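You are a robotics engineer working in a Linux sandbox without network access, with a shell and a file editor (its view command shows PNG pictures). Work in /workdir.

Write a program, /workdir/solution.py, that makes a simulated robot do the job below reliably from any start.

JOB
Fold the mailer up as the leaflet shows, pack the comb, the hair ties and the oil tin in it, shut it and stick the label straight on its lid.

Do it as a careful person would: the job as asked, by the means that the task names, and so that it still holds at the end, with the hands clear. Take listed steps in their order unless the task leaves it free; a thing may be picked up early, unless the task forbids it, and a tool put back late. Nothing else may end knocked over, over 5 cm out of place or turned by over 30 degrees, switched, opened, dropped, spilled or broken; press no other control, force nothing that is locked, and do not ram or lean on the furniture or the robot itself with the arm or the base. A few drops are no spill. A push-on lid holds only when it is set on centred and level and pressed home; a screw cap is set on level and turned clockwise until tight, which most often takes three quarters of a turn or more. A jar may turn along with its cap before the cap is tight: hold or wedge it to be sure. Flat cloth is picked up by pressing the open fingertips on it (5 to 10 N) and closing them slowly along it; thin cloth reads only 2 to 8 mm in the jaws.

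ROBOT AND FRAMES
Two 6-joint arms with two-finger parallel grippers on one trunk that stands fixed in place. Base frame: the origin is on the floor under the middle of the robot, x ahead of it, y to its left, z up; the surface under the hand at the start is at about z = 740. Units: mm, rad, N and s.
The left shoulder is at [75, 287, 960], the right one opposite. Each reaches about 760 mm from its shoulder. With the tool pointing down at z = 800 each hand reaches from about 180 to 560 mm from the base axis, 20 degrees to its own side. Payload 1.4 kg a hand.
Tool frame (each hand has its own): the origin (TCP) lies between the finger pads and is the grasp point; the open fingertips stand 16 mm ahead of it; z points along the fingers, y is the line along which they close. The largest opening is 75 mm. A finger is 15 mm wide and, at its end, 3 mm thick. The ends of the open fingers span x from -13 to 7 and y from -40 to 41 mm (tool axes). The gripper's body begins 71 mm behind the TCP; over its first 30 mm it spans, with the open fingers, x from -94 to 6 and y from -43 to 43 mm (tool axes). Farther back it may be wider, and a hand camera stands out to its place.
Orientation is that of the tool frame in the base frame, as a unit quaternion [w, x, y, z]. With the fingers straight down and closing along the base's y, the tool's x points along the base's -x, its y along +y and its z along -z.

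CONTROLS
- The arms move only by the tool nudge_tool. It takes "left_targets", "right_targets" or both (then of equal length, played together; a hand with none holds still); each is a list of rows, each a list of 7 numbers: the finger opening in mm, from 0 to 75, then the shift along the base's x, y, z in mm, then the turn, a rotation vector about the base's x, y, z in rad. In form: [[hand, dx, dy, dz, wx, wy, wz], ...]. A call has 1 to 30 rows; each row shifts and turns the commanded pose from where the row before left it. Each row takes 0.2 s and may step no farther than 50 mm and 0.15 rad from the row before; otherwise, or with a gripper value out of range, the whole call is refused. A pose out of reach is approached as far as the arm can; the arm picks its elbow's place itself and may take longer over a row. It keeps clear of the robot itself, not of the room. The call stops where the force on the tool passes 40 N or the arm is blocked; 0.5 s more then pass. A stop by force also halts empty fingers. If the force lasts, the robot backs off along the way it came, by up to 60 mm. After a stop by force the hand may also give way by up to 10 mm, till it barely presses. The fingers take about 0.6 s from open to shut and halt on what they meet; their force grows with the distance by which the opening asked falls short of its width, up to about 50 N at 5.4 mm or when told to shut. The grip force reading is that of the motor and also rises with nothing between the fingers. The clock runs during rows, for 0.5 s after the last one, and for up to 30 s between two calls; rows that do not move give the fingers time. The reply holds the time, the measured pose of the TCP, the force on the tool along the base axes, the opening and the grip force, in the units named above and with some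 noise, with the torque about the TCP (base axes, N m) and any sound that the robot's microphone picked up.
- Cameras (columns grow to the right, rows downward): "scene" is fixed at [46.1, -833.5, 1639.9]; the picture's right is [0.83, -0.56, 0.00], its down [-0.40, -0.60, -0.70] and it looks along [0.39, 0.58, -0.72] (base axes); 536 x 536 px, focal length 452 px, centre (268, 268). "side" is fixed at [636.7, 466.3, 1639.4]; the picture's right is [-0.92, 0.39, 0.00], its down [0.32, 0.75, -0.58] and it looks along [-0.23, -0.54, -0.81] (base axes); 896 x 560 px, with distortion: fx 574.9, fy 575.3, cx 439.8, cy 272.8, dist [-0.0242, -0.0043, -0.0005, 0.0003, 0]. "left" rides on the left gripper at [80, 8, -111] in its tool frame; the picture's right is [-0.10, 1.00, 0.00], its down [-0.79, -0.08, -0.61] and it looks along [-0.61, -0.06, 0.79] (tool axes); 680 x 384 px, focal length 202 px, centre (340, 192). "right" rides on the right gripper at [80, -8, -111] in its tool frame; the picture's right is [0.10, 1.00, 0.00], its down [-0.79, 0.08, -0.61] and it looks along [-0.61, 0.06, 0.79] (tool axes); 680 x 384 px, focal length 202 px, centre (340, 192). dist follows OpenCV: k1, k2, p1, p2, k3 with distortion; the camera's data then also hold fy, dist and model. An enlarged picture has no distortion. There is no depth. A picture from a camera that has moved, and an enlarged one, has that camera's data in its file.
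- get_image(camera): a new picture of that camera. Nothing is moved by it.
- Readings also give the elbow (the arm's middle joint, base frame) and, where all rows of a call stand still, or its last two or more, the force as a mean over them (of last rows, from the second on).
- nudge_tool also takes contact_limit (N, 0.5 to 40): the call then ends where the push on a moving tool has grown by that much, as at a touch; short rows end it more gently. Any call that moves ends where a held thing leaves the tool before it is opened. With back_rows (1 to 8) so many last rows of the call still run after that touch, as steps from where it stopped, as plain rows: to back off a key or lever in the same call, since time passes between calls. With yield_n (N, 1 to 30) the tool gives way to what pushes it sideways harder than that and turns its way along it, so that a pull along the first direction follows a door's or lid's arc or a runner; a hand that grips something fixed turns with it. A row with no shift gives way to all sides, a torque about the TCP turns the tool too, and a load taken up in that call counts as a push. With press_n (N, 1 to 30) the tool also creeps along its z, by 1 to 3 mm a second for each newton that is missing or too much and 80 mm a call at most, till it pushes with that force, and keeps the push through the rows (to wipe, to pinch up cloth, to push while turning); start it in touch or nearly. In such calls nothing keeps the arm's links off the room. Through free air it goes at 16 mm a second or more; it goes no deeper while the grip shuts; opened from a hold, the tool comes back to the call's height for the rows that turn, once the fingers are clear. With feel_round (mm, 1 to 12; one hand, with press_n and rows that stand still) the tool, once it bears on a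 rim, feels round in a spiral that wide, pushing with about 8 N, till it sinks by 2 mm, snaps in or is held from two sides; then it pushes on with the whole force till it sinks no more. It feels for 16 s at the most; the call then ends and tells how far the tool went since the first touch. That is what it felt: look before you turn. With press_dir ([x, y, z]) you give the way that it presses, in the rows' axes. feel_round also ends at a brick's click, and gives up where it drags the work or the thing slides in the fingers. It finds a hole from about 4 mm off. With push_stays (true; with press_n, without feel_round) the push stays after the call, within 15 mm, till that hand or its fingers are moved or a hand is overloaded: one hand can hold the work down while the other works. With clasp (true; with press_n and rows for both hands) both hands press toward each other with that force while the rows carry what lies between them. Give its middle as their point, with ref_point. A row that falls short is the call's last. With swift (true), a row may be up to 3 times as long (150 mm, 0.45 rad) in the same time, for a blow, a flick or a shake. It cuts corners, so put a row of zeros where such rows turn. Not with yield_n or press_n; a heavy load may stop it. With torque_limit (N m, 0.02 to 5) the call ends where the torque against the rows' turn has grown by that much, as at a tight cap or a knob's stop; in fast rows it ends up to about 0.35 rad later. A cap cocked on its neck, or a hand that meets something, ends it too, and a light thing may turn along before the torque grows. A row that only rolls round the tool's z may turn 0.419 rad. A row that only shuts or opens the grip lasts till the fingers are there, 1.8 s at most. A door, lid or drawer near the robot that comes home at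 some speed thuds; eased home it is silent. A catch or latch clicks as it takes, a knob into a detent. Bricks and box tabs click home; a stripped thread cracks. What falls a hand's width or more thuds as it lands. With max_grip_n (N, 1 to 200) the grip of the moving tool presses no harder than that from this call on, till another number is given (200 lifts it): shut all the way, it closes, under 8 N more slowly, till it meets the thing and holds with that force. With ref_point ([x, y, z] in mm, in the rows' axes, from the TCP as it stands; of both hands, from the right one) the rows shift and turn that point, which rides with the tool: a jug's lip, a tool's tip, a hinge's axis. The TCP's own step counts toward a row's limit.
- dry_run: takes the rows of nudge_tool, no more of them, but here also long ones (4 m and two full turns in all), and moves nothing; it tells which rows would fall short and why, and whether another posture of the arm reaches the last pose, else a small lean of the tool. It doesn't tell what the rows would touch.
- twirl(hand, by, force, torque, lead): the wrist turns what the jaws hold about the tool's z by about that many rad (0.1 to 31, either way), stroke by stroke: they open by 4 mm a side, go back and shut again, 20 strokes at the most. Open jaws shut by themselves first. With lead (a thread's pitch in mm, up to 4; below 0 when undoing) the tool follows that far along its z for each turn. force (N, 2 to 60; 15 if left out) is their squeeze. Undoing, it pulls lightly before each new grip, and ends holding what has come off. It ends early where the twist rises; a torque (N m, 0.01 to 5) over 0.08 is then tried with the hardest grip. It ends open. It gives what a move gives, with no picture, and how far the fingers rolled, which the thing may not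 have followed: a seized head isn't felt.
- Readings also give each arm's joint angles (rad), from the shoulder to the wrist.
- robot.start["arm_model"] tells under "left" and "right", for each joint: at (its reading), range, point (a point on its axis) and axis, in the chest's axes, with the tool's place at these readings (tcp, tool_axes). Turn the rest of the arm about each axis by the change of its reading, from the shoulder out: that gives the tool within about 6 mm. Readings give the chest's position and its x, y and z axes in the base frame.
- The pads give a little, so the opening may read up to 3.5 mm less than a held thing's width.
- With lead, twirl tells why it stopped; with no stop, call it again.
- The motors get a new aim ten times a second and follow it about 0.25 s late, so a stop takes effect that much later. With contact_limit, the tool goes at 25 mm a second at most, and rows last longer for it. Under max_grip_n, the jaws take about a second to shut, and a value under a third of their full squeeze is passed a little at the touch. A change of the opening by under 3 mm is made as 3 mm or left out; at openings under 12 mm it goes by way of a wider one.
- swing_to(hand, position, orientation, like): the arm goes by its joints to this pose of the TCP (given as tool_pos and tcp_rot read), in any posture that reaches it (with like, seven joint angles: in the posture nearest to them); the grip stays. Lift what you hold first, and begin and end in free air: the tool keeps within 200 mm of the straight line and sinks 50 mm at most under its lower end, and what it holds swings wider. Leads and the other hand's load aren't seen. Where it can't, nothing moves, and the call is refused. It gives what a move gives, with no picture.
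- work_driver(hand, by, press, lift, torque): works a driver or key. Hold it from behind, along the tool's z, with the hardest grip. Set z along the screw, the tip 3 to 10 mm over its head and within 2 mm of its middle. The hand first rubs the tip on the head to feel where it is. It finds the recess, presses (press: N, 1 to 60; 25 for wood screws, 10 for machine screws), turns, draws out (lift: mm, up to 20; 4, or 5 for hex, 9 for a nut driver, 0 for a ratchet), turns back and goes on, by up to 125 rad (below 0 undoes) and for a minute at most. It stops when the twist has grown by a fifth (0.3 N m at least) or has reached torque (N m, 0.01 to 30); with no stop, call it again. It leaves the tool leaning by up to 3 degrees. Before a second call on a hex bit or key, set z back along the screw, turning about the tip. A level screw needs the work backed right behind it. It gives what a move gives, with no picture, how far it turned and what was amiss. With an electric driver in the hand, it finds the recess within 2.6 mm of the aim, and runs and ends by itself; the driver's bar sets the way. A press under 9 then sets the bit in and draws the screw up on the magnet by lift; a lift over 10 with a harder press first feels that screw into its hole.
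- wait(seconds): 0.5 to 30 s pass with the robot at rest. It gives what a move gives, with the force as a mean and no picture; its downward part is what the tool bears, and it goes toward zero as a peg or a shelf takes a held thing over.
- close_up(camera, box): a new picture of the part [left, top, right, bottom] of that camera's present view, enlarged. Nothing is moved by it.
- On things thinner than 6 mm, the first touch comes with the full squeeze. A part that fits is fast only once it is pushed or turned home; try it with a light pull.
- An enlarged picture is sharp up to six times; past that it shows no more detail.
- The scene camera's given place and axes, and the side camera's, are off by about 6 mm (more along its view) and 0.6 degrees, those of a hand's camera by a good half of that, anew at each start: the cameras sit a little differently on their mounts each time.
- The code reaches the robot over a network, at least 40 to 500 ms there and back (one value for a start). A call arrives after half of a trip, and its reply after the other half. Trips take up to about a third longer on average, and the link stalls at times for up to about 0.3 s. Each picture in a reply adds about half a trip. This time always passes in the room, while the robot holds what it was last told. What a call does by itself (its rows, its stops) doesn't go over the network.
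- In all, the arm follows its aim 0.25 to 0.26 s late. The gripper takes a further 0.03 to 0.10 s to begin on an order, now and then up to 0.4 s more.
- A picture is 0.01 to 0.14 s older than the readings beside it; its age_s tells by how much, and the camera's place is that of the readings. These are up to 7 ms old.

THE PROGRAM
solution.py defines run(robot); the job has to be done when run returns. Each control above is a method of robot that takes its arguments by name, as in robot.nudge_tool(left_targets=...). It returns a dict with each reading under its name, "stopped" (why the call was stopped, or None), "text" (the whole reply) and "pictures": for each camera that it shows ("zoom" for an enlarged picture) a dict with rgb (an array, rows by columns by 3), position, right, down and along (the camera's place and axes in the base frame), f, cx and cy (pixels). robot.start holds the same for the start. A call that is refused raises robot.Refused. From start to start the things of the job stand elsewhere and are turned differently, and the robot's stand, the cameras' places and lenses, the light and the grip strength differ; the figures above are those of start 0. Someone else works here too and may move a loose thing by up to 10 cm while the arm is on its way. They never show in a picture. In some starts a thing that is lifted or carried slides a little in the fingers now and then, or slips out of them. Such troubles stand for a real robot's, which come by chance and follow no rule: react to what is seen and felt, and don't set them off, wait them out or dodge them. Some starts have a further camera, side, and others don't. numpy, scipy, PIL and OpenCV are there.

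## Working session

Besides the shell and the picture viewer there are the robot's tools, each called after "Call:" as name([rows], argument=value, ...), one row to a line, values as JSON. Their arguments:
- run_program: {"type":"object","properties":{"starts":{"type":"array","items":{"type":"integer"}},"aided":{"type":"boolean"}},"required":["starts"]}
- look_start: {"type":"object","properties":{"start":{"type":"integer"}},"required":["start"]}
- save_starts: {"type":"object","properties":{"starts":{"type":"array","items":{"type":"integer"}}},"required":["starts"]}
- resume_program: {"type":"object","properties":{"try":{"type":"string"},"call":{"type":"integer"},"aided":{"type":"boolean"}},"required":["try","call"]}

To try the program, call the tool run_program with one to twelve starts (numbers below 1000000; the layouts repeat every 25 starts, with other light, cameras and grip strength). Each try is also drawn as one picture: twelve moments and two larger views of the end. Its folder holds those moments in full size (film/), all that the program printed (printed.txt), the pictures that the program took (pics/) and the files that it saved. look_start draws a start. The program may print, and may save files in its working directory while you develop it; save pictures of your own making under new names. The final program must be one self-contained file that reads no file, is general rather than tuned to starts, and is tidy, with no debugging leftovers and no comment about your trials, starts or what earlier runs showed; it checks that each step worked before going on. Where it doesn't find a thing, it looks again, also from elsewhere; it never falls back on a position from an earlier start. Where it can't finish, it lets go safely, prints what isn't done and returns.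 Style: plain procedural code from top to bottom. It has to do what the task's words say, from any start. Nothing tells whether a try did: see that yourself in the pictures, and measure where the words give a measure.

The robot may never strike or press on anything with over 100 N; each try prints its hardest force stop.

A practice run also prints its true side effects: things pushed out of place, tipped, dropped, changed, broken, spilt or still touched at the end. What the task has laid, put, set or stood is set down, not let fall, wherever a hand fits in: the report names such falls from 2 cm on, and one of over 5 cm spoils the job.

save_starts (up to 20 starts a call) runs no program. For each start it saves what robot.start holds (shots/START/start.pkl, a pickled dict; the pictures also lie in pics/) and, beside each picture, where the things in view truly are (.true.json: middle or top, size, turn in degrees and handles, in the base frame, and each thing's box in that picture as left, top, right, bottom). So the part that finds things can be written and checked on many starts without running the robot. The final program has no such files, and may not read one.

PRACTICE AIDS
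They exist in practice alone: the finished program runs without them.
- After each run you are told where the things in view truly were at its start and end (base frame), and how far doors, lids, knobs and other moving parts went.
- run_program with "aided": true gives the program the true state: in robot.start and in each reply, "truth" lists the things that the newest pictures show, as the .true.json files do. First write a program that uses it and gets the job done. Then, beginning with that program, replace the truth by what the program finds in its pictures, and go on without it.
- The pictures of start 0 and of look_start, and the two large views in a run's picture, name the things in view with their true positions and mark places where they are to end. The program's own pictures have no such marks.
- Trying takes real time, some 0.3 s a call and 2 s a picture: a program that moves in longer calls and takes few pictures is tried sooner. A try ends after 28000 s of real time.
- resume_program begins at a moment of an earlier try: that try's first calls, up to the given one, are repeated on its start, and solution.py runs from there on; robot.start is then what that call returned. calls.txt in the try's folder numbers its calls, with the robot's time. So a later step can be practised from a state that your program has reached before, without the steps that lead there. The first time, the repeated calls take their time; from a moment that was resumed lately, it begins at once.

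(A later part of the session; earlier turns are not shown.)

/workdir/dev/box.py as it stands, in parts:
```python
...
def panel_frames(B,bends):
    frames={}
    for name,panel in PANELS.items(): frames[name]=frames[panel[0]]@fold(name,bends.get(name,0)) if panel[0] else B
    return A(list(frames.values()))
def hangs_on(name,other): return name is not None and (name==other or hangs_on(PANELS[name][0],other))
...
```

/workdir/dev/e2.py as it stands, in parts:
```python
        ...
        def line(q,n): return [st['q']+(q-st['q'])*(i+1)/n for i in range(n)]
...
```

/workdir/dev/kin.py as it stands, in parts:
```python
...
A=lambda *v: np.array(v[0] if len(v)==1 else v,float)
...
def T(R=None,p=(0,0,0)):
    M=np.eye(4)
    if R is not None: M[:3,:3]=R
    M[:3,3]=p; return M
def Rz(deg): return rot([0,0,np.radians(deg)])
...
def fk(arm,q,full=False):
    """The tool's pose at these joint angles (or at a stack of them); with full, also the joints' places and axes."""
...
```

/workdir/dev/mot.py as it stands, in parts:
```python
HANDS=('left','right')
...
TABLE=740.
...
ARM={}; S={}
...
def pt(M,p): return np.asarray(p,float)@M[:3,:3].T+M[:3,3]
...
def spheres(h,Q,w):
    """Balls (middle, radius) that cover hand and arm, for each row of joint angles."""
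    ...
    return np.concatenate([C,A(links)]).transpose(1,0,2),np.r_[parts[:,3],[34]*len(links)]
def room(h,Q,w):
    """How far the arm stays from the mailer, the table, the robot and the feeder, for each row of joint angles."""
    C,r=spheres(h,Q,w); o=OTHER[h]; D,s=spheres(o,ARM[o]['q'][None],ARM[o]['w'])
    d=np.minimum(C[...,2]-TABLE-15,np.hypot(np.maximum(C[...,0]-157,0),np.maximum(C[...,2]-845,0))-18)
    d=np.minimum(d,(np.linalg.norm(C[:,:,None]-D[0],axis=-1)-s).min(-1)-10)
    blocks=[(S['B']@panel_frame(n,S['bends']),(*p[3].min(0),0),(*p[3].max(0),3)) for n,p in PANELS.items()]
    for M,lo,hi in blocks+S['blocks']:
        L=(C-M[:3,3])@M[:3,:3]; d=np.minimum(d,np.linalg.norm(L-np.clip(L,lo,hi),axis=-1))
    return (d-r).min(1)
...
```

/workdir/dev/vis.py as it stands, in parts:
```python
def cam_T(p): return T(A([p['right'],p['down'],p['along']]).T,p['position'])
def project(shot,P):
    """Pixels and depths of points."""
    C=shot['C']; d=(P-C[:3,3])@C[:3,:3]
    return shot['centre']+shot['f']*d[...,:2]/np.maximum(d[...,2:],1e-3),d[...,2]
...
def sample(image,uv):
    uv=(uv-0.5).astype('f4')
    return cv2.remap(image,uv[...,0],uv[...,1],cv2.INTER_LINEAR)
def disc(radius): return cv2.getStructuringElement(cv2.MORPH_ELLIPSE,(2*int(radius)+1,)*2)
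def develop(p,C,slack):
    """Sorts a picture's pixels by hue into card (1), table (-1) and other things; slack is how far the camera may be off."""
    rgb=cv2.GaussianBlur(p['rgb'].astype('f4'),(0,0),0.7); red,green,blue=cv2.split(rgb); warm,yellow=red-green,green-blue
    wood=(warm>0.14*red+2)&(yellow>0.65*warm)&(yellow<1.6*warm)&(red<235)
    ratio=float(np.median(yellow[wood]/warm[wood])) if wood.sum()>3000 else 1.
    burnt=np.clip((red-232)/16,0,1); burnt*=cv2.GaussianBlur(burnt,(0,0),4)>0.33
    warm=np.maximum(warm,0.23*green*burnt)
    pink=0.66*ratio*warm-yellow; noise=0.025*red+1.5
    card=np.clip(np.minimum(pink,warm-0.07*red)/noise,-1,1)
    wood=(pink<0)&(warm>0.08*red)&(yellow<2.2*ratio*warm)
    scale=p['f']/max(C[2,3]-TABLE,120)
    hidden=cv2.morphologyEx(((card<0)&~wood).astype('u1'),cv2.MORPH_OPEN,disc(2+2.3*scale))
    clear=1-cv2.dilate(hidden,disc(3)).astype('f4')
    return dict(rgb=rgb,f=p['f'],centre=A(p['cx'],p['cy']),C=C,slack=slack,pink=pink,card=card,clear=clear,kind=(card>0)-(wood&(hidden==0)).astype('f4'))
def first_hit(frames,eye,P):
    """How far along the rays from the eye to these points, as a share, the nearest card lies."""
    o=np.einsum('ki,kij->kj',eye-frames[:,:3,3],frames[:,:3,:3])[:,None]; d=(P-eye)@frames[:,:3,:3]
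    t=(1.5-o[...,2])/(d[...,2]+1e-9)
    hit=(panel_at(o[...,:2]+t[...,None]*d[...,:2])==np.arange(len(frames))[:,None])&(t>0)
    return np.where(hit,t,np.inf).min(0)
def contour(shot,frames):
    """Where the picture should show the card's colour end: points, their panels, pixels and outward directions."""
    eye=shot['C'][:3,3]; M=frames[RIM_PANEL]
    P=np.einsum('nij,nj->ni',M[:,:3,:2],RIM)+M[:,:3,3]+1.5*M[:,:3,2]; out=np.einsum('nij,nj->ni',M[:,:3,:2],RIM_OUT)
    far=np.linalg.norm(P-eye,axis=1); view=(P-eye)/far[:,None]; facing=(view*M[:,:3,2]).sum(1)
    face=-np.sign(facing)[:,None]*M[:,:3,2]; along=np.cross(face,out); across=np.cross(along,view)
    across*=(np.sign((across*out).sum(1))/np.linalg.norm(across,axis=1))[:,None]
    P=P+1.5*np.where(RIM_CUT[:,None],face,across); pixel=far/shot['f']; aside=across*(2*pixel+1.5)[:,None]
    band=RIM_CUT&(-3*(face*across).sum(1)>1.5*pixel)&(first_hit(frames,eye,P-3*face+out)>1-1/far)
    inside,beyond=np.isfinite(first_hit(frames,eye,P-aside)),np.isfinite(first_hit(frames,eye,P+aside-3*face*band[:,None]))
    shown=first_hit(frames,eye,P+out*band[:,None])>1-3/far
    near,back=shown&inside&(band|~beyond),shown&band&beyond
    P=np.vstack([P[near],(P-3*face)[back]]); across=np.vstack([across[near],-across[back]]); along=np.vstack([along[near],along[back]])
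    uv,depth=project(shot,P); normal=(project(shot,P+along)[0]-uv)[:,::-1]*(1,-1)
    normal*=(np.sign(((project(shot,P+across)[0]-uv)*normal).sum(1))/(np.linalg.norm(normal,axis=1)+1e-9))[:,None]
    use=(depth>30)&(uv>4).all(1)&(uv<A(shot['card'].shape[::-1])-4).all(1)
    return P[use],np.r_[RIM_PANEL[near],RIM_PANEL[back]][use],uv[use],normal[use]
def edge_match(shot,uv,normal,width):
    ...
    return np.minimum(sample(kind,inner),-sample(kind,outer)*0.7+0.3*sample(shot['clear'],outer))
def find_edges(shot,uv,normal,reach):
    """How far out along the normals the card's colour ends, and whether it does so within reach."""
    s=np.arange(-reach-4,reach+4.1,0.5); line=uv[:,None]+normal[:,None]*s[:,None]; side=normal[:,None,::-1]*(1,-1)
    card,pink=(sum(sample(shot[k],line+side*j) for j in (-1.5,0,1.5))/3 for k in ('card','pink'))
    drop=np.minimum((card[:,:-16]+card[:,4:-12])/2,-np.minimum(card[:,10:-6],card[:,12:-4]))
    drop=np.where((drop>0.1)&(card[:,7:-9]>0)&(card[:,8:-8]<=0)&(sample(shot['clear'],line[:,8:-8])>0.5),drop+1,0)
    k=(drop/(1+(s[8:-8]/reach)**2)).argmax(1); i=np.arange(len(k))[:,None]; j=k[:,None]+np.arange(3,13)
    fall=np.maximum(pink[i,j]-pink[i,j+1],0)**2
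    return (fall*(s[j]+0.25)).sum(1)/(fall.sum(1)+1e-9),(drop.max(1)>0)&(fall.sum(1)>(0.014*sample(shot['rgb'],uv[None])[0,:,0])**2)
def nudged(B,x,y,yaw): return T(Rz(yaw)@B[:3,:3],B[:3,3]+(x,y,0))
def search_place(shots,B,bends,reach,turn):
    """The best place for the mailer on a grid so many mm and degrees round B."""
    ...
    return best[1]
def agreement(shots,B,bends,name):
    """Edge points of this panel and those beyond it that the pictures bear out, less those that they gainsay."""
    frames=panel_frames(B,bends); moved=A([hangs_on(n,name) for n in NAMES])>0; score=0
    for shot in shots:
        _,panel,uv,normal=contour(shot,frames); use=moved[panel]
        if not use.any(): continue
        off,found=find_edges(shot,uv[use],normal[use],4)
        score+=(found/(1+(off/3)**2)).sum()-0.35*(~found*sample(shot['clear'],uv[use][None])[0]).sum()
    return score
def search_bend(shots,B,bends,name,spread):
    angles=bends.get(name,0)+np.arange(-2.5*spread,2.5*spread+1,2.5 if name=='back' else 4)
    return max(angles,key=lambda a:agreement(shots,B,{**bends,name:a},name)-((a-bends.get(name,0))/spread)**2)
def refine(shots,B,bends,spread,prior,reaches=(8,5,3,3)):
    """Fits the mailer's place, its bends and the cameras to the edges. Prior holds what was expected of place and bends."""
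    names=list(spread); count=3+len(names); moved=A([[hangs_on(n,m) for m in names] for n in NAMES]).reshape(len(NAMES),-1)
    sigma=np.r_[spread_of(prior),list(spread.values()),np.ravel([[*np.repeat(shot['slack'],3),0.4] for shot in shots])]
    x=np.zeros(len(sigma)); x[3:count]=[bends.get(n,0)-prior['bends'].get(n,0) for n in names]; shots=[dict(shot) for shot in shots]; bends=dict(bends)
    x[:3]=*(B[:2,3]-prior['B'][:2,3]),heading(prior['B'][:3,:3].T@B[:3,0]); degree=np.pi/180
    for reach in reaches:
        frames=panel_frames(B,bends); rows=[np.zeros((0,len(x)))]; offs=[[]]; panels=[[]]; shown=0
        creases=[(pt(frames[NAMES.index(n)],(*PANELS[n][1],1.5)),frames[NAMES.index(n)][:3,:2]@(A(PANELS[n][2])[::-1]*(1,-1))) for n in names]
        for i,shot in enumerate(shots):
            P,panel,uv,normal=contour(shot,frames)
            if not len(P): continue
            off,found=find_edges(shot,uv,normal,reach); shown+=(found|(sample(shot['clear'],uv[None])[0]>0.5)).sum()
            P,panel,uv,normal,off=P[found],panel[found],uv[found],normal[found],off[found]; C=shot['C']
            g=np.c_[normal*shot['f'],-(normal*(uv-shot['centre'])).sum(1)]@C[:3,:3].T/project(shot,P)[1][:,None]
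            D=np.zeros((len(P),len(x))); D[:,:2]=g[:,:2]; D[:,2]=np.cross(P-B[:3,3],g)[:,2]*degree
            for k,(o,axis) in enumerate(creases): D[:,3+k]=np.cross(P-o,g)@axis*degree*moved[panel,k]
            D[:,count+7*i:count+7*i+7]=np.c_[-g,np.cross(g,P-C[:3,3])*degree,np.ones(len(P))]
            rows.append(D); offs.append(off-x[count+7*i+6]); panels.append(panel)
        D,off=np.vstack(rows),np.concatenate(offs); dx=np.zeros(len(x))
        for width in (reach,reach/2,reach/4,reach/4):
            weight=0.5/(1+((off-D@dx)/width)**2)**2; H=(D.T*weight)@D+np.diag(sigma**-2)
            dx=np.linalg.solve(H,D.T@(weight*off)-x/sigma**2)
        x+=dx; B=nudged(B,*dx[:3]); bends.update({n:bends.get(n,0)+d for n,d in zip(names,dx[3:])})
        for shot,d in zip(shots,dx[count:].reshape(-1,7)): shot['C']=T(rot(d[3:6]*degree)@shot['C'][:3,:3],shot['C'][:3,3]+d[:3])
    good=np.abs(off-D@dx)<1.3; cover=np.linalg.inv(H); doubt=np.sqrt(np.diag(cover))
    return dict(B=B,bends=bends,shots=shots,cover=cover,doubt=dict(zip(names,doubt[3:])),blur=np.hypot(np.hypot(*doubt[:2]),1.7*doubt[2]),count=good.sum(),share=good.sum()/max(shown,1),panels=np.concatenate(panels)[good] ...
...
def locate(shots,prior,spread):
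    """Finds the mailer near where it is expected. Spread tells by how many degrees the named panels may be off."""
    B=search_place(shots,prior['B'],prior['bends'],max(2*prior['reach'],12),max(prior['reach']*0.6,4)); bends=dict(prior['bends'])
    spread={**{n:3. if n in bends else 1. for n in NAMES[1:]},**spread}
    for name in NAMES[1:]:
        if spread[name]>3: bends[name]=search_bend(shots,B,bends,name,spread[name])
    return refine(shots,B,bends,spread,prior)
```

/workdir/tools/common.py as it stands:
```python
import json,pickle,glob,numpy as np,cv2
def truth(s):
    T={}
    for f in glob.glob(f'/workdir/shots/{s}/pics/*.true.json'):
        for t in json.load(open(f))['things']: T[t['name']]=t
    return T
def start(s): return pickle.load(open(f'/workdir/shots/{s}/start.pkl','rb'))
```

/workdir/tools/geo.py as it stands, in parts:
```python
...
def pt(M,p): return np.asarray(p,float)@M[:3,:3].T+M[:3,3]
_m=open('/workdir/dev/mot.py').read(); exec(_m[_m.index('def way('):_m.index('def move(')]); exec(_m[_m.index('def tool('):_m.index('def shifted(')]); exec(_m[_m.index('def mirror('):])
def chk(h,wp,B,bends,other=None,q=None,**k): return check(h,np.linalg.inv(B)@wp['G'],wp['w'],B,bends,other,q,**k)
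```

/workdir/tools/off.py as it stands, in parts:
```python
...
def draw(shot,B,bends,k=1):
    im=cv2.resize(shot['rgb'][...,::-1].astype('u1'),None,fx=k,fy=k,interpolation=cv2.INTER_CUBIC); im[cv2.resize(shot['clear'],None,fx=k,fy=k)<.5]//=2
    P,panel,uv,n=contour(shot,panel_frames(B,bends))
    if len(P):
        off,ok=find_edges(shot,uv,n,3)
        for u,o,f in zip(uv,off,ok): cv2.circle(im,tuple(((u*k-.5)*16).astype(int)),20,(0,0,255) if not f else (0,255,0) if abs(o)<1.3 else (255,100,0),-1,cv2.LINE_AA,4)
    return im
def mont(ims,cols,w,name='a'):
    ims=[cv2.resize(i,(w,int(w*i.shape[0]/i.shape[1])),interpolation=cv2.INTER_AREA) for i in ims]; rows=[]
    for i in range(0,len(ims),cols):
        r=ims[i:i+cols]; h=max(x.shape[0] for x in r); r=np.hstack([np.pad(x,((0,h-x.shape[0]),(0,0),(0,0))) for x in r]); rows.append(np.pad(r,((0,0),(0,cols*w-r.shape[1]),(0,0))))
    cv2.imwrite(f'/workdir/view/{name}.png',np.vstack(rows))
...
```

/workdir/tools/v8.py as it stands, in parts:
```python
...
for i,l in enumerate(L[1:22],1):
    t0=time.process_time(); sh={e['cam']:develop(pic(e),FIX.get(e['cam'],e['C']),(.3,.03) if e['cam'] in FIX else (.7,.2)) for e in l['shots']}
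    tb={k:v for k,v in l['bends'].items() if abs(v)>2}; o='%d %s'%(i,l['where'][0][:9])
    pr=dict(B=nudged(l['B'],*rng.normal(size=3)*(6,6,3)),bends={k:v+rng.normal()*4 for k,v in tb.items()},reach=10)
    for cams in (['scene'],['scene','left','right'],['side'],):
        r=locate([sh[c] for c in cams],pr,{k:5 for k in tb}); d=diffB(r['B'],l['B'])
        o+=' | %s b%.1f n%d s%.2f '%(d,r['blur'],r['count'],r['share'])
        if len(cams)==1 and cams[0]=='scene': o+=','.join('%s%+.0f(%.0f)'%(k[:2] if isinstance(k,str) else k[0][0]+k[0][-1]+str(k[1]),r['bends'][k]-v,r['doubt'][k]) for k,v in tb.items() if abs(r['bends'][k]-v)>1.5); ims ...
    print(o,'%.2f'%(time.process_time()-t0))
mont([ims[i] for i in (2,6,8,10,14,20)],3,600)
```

View /workdir/view/a.png

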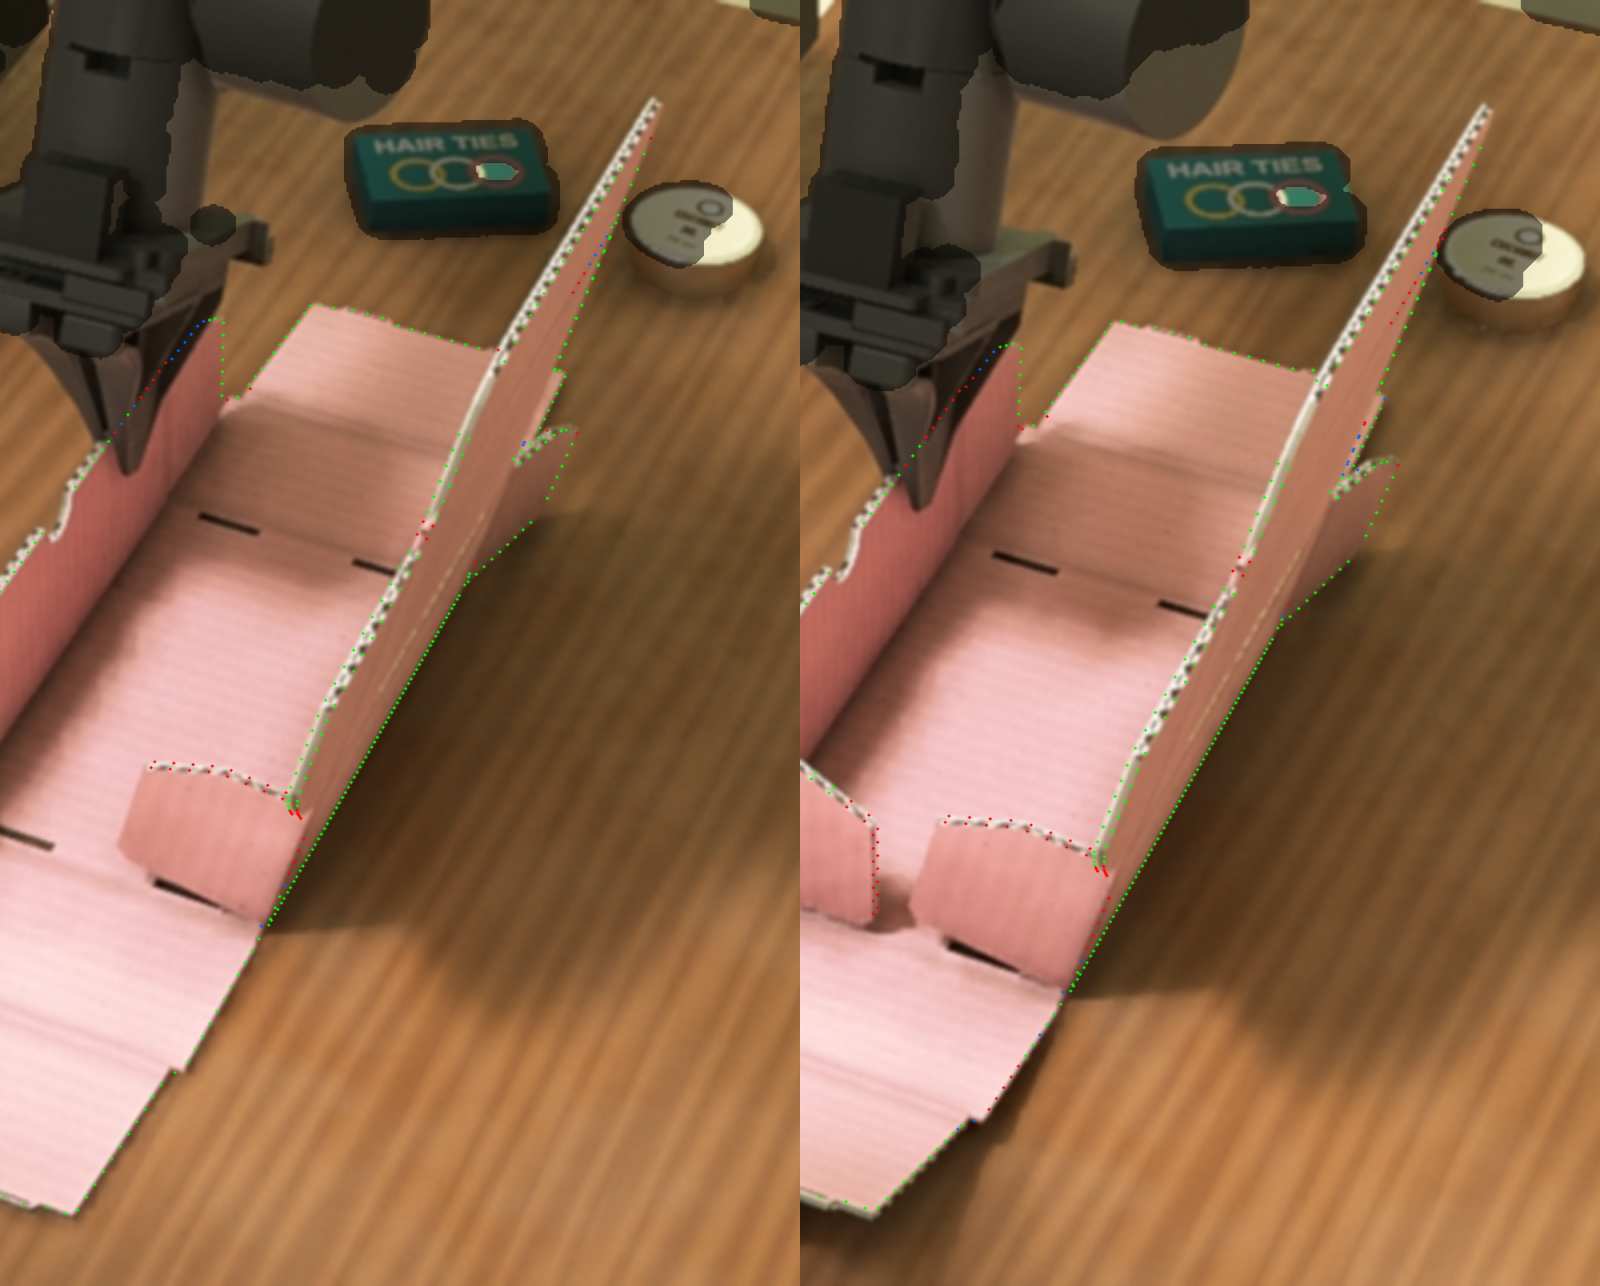

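```bash
cd /workdir && python3 - <<'E'
s=open('dev/vis.py').read()
a=s.index("def develop("); b=s.index("def first_hit")
s=s[:a]+'''def develop(p,C,slack,balls=()):
    """Sorts a picture's pixels by hue into card (1), table (-1) and other things.
    Slack is how far the camera may be off, and the balls stand for the arms."""
    rgb=cv2.GaussianBlur(p['rgb'].astype('f4'),(0,0),0.6); red,green,blue=cv2.split(rgb); warm,yellow=red-green,green-blue
    wood=(warm>0.14*red+2)&(yellow>0.65*warm)&(yellow<1.6*warm)&(red<235)
    ratio=float(np.median(yellow[wood]/warm[wood])) if wood.sum()>3000 else 1.
    burnt=np.clip((red-232)/16,0,1); burnt*=cv2.GaussianBlur(burnt,(0,0),4)>0.33
    warm=np.maximum(warm,0.23*green*burnt)
    pink=0.66*ratio*warm-yellow; tint=np.minimum(pink,warm-0.07*red)/(red+30)
    wood=(pink<0)&(warm>0.08*red)&(yellow<2.2*ratio*warm)
    shot=dict(lens(p,C),rgb=rgb,slack=slack,pink=pink,tint=tint)
    hidden=cv2.morphologyEx(((tint<0)&~wood).astype('u1'),cv2.MORPH_OPEN,disc(2+2.3*p['f']/max(C[2,3]-TABLE,120)))
    arms=covered(shot,balls)
    return dict(shot,arms=arms,clear=1-(cv2.dilate(hidden,disc(3))|arms).astype('f4'),kind=((tint>0)-(wood&(hidden==0)).astype('f4'))*(1-arms))
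def lens(p,C): return dict(f=p['f'],centre=A(p['cx'],p['cy']),size=A(p['rgb'].shape[1::-1]),C=C)
def covered(shot,balls):
    """The part of the picture that these balls hide."""
    mask=np.zeros(shot['size'][::-1].astype(int),'u1')
    for *middle,radius in balls:
        uv,depth=project(shot,A(middle))
        if depth>radius+15: cv2.circle(mask,tuple(uv.astype(int)),int(shot['f']*radius/depth),1,-1)
    return mask
'''+s[b:]
s=s.replace("def contour(shot,frames):","def contour(shot,frames,only=slice(None)):")
s=s.replace("eye=shot['C'][:3,3]; M=frames[RIM_PANEL]\n    P=np.einsum('nij,nj->ni',M[:,:3,:2],RIM)+M[:,:3,3]+1.5*M[:,:3,2]; out=np.einsum('nij,nj->ni',M[:,:3,:2],RIM_OUT)",
 "eye=shot['C'][:3,3]; panel,cut=RIM_PANEL[only],RIM_CUT[only]; M=frames[panel]\n    P=np.einsum('nij,nj->ni',M[:,:3,:2],RIM[only])+M[:,:3,3]+1.5*M[:,:3,2]; out=np.einsum('nij,nj->ni',M[:,:3,:2],RIM_OUT[only])")
s=s.replace("np.where(RIM_CUT[:,None]","np.where(cut[:,None]").replace("band=RIM_CUT&","band=cut&").replace("np.r_[RIM_PANEL[near],RIM_PANEL[back]]","np.r_[panel[near],panel[back]]").replace("(uv<A(shot['card'].shape[::-1])-4)","(uv<shot['size']-4)")
a=s.index("def find_edges("); b=s.index("def nudged")
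s=s[:a]+'''def find_edges(shot,uv,normal,reach):
    """How far out along the normals the card's colour ends, and whether it does so within reach."""
    s=np.arange(-reach-4,reach+4.1,0.5); line=uv[:,None]+normal[:,None]*s[:,None]; side=normal[:,None,::-1]*(1,-1)
    tint,pink=(sum(sample(shot[k],line+side*j) for j in (-1.5,0,1.5))/3 for k in ('tint','pink'))
    inner=np.minimum(tint[:,:-16],tint[:,3:-13]); drop=1-np.minimum(tint[:,10:-6],tint[:,12:-4])/np.maximum(inner,1e-3)
    slope=tint[:,:-2]-tint[:,2:]; steepest=(slope[:,7:-7]>=slope[:,6:-8])&(slope[:,7:-7]>slope[:,8:-6])
    drop=np.where((inner>0.006)&(drop>0.62)&steepest&(sample(shot['clear'],line[:,8:-8])>0.5),np.minimum(drop,1.2),0)
    k=(drop/(1+(s[8:-8]/reach)**2)).argmax(1); i=np.arange(len(k))[:,None]; j=k[:,None]+np.arange(3,13)
    fall=np.maximum(pink[i,j]-pink[i,j+1],0)**2; sharp=fall.sum(1)>(0.014*sample(shot['rgb'],uv[None])[0,:,0])**2
    return (fall*(s[j]+0.25)).sum(1)/(fall.sum(1)+1e-9),(drop.max(1)>0)&sharp
'''+s[b:]
a=s.index("def agreement("); b=s.index("def refine")
s=s[:a]+'''def agreement(shots,B,bends,name):
    """Edge points of this panel and those beyond it that the pictures bear out, less those that they gainsay."""
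    frames=panel_frames(B,bends); moved=A([hangs_on(n,name) for n in NAMES])[RIM_PANEL]>0; score=0
    for shot in shots:
        _,_,uv,normal=contour(shot,frames,moved)
        if not len(uv): continue
        off,found=find_edges(shot,uv,normal,5)
        score+=(found/(1+(off/4)**2)).sum()-0.35*(~found*sample(shot['clear'],uv[None])[0]).sum()
    return score
def search_bend(shots,B,bends,name,spread):
    step={'back':1.2,'lid':1.8}.get(name,4); turns=np.arange(-int(2.5*spread/step),int(2.5*spread/step)+1)*step; now=bends.get(name,0)
    return now+max(turns,key=lambda turn:agreement(shots,B,{**bends,name:now+turn},name)-(turn/spread)**2)
'''+s[b:]
s=s.replace("if spread[name]>3:","if spread[name]>3 or name=='back' and bends.get(name,0)>20:")
open('dev/vis.py','w').write(s)
s=open('dev/mot.py').read()
s=s.replace("def room(",'''def arm_balls():
    """Balls (x, y, z, radius) that roughly fill both arms as they stand."""
    balls=[]
    for h in HANDS:
        q=ARM[h]['q']; middles,radii=spheres(h,q[None],ARM[h]['w']); P=fk(ARM[h],q,True)[1]
        balls+=[*np.c_[middles[0],radii*0.9],*((*p,34) for p in np.linspace(P[1],P[2],8))]
    return balls
def room(''')
open('dev/mot.py','w').write(s)
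s=open('tools/v8.py').read()
s=s.replace("t0=time.process_time(); sh=","[ARM[h].update(q=l['arms'][h]['q'],w=l['arms'][h]['w']) for h in HANDS]; t0=time.process_time(); sh=").replace("else (.7,.2))","else (.7,.2),arm_balls())").replace("['side'],)","['left','right'],)")
s=s.replace("if len(cams)==1 and cams[0]=='scene': o+=","if cams[0]=='scene': o+=").replace("; ims.append(draw(r['shots'][0],r['B'],r['bends'],2))","; ims.append(draw(r['shots'][-1],r['B'],r['bends'],2))").replace("(2,6,8,10,14,20)","(12,13,20,21,33,39)")
open('tools/v8.py','w').write(s)
E
cd tools && python3 v8.py && python3 v6.py | cut -c1-260 && cat > v10.py <<'E'
from off import *
ims=[]
for s in range(25):
    st=start(s); t=truth(s)['label']; Lf=T(Rz(t['yaw']),(*t['centre'][:2],740)); print(s,t['centre'][:2],t['yaw'],end='; ')
    g=pt(Lf,np.dstack(np.meshgrid(np.arange(-450,450,2.5),np.arange(450,-200,-2.5),0.))); best=None
    for c in ('scene','side'):
        p=st['pictures'][c]; sh=lens(p,cam_T(p)); e=pt(np.linalg.inv(Lf),sh['C'][:3,3]); sc=-e[1]/np.linalg.norm(e)
        if best is None or sc>best[0]: best=sc,sample(p['rgb'],project(sh,g)[0])[...,::-1].copy()
    im=best[1]
    for v in range(-400,401,100): cv2.line(im,(int((v+450)/2.5),0),(int((v+450)/2.5),260),(255,255,0) if v else (0,0,255),1); cv2.line(im,(0,int((450-v)/2.5)),(360,int((450-v)/2.5)),(255,255,0) if v else (0,0,255),1)
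    cv2.putText(im,str(s),(4,250),0,.6,(0,255,255),2); ims.append(im)
mont(ims,5,360)
E
python3 v10.py
```

```text
sight 232 0.93
sight 116 0.84
1 raise_fro | [ 0.5 -0.7  0.8] b1.1 n279 s0.97  | [ 0.7 -0.9  0.8] b0.8 n679 s0.95  | [ 0.7 -2.2  0.6] b1.2 n399 s0.93  0.58
2 raise_fro | [-0.  -1.1  0.6] b1.1 n233 s0.97  | [ 0.  -1.6  0.6] b0.8 n451 s0.91  | [-0.4 -2.5  0.7] b1.4 n218 s0.85  0.51
3 raise_fro | [ 0.  -1.3  0.6] b1.1 n233 s0.97  | [-0.3 -1.1  0.6] b0.9 n510 s0.95  | [-0.7 -0.9  0.6] b1.4 n277 s0.93  0.44
4 finish_fr | [-0.8 -0.7  0.6] b1.1 n245 s0.97  | [-1.1 -0.5  0.6] b0.8 n682 s0.92  | [-1.2 -0.3  0.4] b1.4 n435 s0.89  0.64
5 take_wall | [-0.  -0.8  0.8] b1.1 n274 s0.88  | [-0.2 -1.1  0.8] b0.9 n663 s0.90  | [-0.1 -1.6  0.9] b1.5 n396 s0.93  0.65
6 drag | [-0.7 -1.   0.6] b1.2 n214 s0.89  | [-0.9 -1.3  0.6] b0.8 n481 s0.92  | [-1.5 -1.8  0.6] b1.3 n266 s0.93  0.50
7 raise_bac | [-1.  -0.9 -0. ] b1.2 n222 s0.90  | [-1.3 -1.2 -0. ] b0.8 n498 s0.90  | [-1.7 -1.4 -0. ] b1.3 n277 s0.91  0.46
8 raise_bac | [-2.4  0.1  0. ] b1.3 n197 s0.75  | [-1.2 -0.5  0. ] b0.9 n364 s0.74 ba+2(1),li-2(1) | [ 5.7 -9.1  0.2] b2.1 n184 s0.53  0.99
9 raise_bac | [-0.4 -1.4  0. ] b1.2 n283 s0.75  | [-0.8 -1.3  0. ] b0.9 n346 s0.65  | [ 7.   0.3 -1.6] b2.3 n89 s0.51  1.03
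10 finish_ba | [-1.5 -1.   0.6] b1.2 n305 s0.78  | [-1.4 -0.9  0.6] b0.9 n510 s0.80  | [-2.5 -0.7  0.4] b1.7 n201 s0.81  0.80
11 finish_ba | [-0.4 -0.9  0.6] b1.5 n188 s0.89  | [-0.6 -1.4  0.6] b0.8 n417 s0.80  | [-0.6 -1.4  0.4] b1.2 n235 s0.77  0.88
12 finish_ba | [-0.3 -1.6  0.8] b1.6 n156 s0.60 wg-1-5(5) | [ 0.1 -1.8  0.8] b0.9 n519 s0.72  | [-0.  -2.1  0.7] b1.1 n356 s0.77  1.00
13 take_wall | [-0.3 -1.4  0.7] b1.2 n340 s0.81  | [-0.5 -1.6  0.7] b0.9 n857 s0.84  | [ 0.1 -2.9  0.7] b1.5 n531 s0.89  1.37
14 drag | [ 0.2 -1.3  0.2] b1.2 n326 s0.93  | [ 0.8 -2.1  0.3] b0.8 n602 s0.84  | [ 1.4 -2.8  0.2] b1.3 n286 s0.78  1.13
15 fold_ear | [ 0.3 -1.6  0.3] b1.2 n329 s0.94  | [ 0.8 -2.5  0.4] b0.9 n615 s0.89  | [ 1.1 -4.5  0.4] b1.3 n298 s0.87  1.11
16 drag | [ 0.5 -1.6  0.3] b1.2 n311 s0.94  | [ 0.7 -2.5  0.3] b0.9 n592 s0.89  | [ 0.7 -4.1  0.3] b1.3 n295 s0.89  1.08
17 fold_ear | [ 0.1 -1.8  0.1] b1.2 n337 s0.91 wg-1-4(1) | [ 1.1 -2.6  0.2] b0.8 n725 s0.90 wg-1-2(1) | [ 1.5 -4.1  0.2] b1.3 n383 s0.88  1.17
18 roll_side | [-0.2 -1.4  0.2] b1.2 n297 s0.87 fr+5(1),wg-1-5(1) | [-0.5 -2.   0.3] b0.8 n521 s0.86 wg-1-4(2) | [-1.  -2.9  0.4] b1.2 n215 s0.86  0.98
19 roll_side | [ 0.4 -2.1  0.2] b1.2 n347 s0.87 tp1+3(3) | [ 0.6 -2.9  0.3] b0.8 n643 s0.85  | [ 1.1 -4.   0.4] b1.2 n304 s0.86  1.42
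20 lock_side | [ 0.1 -2.1  0.4] b1.2 n229 s0.50 fr1+2(5),wg-1+13(1),ba-6(0),ir1+2(4) | [ 0.8 -2.2  0.3] b0.7 n638 s0.85 fr1+2(5),wg-1-2(1),ir1+2(4) | [ 1.1 -2.5  0.4] b1.0 n351 s0.88  1.20
21 lock_side | [-0.5 -1.4  0.5] b1.1 n280 s0.79 fr1-10(2),tp1+2(5),br1-6(1) | [-0.5 -1.3  0.4] b0.7 n631 s0.85 fr1-4(4),br1-6(1) | [-0.6 -1.4  0.5] b1.0 n349 s0.85  1.20
0 [(158, 0.96), (218, 0.77), (147, 0.71), (187, 0.84), (173, 0.96), (132, 0.92), (109, 0.75), (166, 0.88), (141, 0.97), (131, 0.91), (104, 0.94), (164, 0.82), (155, 0.9), (105, 0.48), (139, 0.7), (208, 0.71), (173, 0.71), (127, 0.87), (158, 0.78), (107, 0.96)]
cal [2.5 3.5 1.3] [-1.2  1.   0.6  1.1  0.1 -0.9  1.1 -2.4  1.8  0.3 -1.2  0.1  1.   3.9  0.1  0.1 -0.1 -0.1] [ 1.4  0.5  0.8 -3.   1.2 -1.8 -1.3  2.1  1.8 -0.  -0.7  0.1 -0.2  2.9 -0.7 -0.1  0.1  0.1] [0.6 0.5 0.4 0.3 0.8 0.6 0.6 0.7 0.7 0.5 0.5 0.5 0.4 0.7 0
1.0695148250000002
3 [(207, 0.97), (165, 0.73), (180, 0.93), (214, 0.96), (189, 0.94), (162, 0.96), (132, 0.81), (173, 0.87), (145, 0.9), (149, 0.93), (122, 0.88), (172, 0.88), (194, 0.95), (169, 0.84), (140, 0.88), (258, 0.91), (228, 0.87), (145, 0.92), (157, 0.92), (130, 0.95)
cal [-2.3 -0.3  0.7] [ 0.1  0.9  0.8  0.3  1.1 -0.2  0.3 -1.8 -0.8  0.1 -1.3 -0.  -2.3 -0.4  2.3 -0.2 -0.4 -0.2] [ 0.8  0.9  0.5 -0.6  2.3 -0.5 -0.2  1.8 -1.7  0.  -1.1  0.1 -0.2  2.8 -6.   0.2 -0.1 -0.1] [0.7 0.4 0.4 0.4 0.4 0.4 0.8 0.6 0.4 0.9 0.8 0.8 0.5 0.
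1.4188404380000001
9 [(243, 0.94), (119, 0.86), (193, 0.87), (175, 0.9), (152, 0.95), (140, 0.86), (137, 0.82), (185, 0.81), (153, 0.92), (133, 0.92), (128, 0.92), (125, 0.92), (184, 0.92), (172, 0.93), (100, 0.76), (230, 0.85), (179, 0.89), (140, 0.95), (159, 0.94), (108, 0.96)
cal [-1.1  4.7  0.4] [-0.7  0.6  0.8  0.3  0.4 -1.   0.8 -2.6  2.4  0.4 -0.7  0.1  0.   1.8 -3.4  0.2 -0.  -0. ] [ 1.3  0.5  0.3 -1.3  2.3 -0.1 -0.8  2.3 -0.9 -0.  -0.7  0.1 -1.6  1.6  4.5  0.2 -0.1  0. ] [0.4 0.7 0.2 1.  0.5 0.3 0.6 0.7 0.6 0.6 0.3 0.5 0.7 0.
1.2875917700000006
13 [(158, 0.85), (108, 0.88), (208, 0.86), (154, 0.78), (181, 0.89), (153, 0.7), (129, 0.62), (221, 0.88), (177, 0.87), (146, 0.97), (164, 0.82), (133, 0.93), (152, 0.75), (122, 0.72), (113, 0.72), (200, 0.87), (165, 0.91), (73, 0.49), (114, 0.79), (124, 0.64)
cal [10.4  2.4 -0.6] [ 0.5  0.7 -0.1 -2.9  1.9 -3.2 -0.5 -0.9  2.9  0.  -0.3 -0.   0.8  2.2 -2.3 -0.1 -0.1 -0. ] [ 0.1  1.3  0.5 -3.2  0.4  2.5 -0.1  0.7 -0.6 -0.1 -1.7  0.   1.9  4.3  6.5  0.1  0.1  0.1] [0.5 0.5 0.2 0.6 0.5 0.6 0.5 0.7 0.3 0.9 0.2 0.3 0.6 0.
1.3559202250000002
0 [472.0, -350.0] -115.0; 1 [590.0, -444.0] -73.0; 2 [447.0, -387.0] -57.0; 3 [529.0, -373.0] -83.0; 4 [526.0, -399.0] -72.0; 5 [570.0, -483.0] -78.0; 6 [375.0, -365.0] -63.0; 7 [438.0, -253.0] -118.0; 8 [487.0, -290.0] -102.0; 9 [373.0, -297.0] -101.0; 10 [477.0, -351.0] -95.0; 11 [729.0, 24.0] -41.0; 12 [524.0, -231.0] -83.0; 13 [506.0, -213.0] -126.0; 14 [482.0, -284.0] -115.0; 15 [603.0, -332.0] -82.0; 16 [379.0, -437.0] -67.0; 17 [502.0, -307.0] -88.0; 18 [468.0, -241.0] -98.0; 19 [491.0, -329.0] -103.0; 20 [554.0, -376.0] -77.0; 21 [344.0, -419.0] -76.0; 22 [412.0, -304.0] -96.0; 23 [629.0, -253.0] -55.0; 24 [554.0, -303.0] -91.0; 
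```

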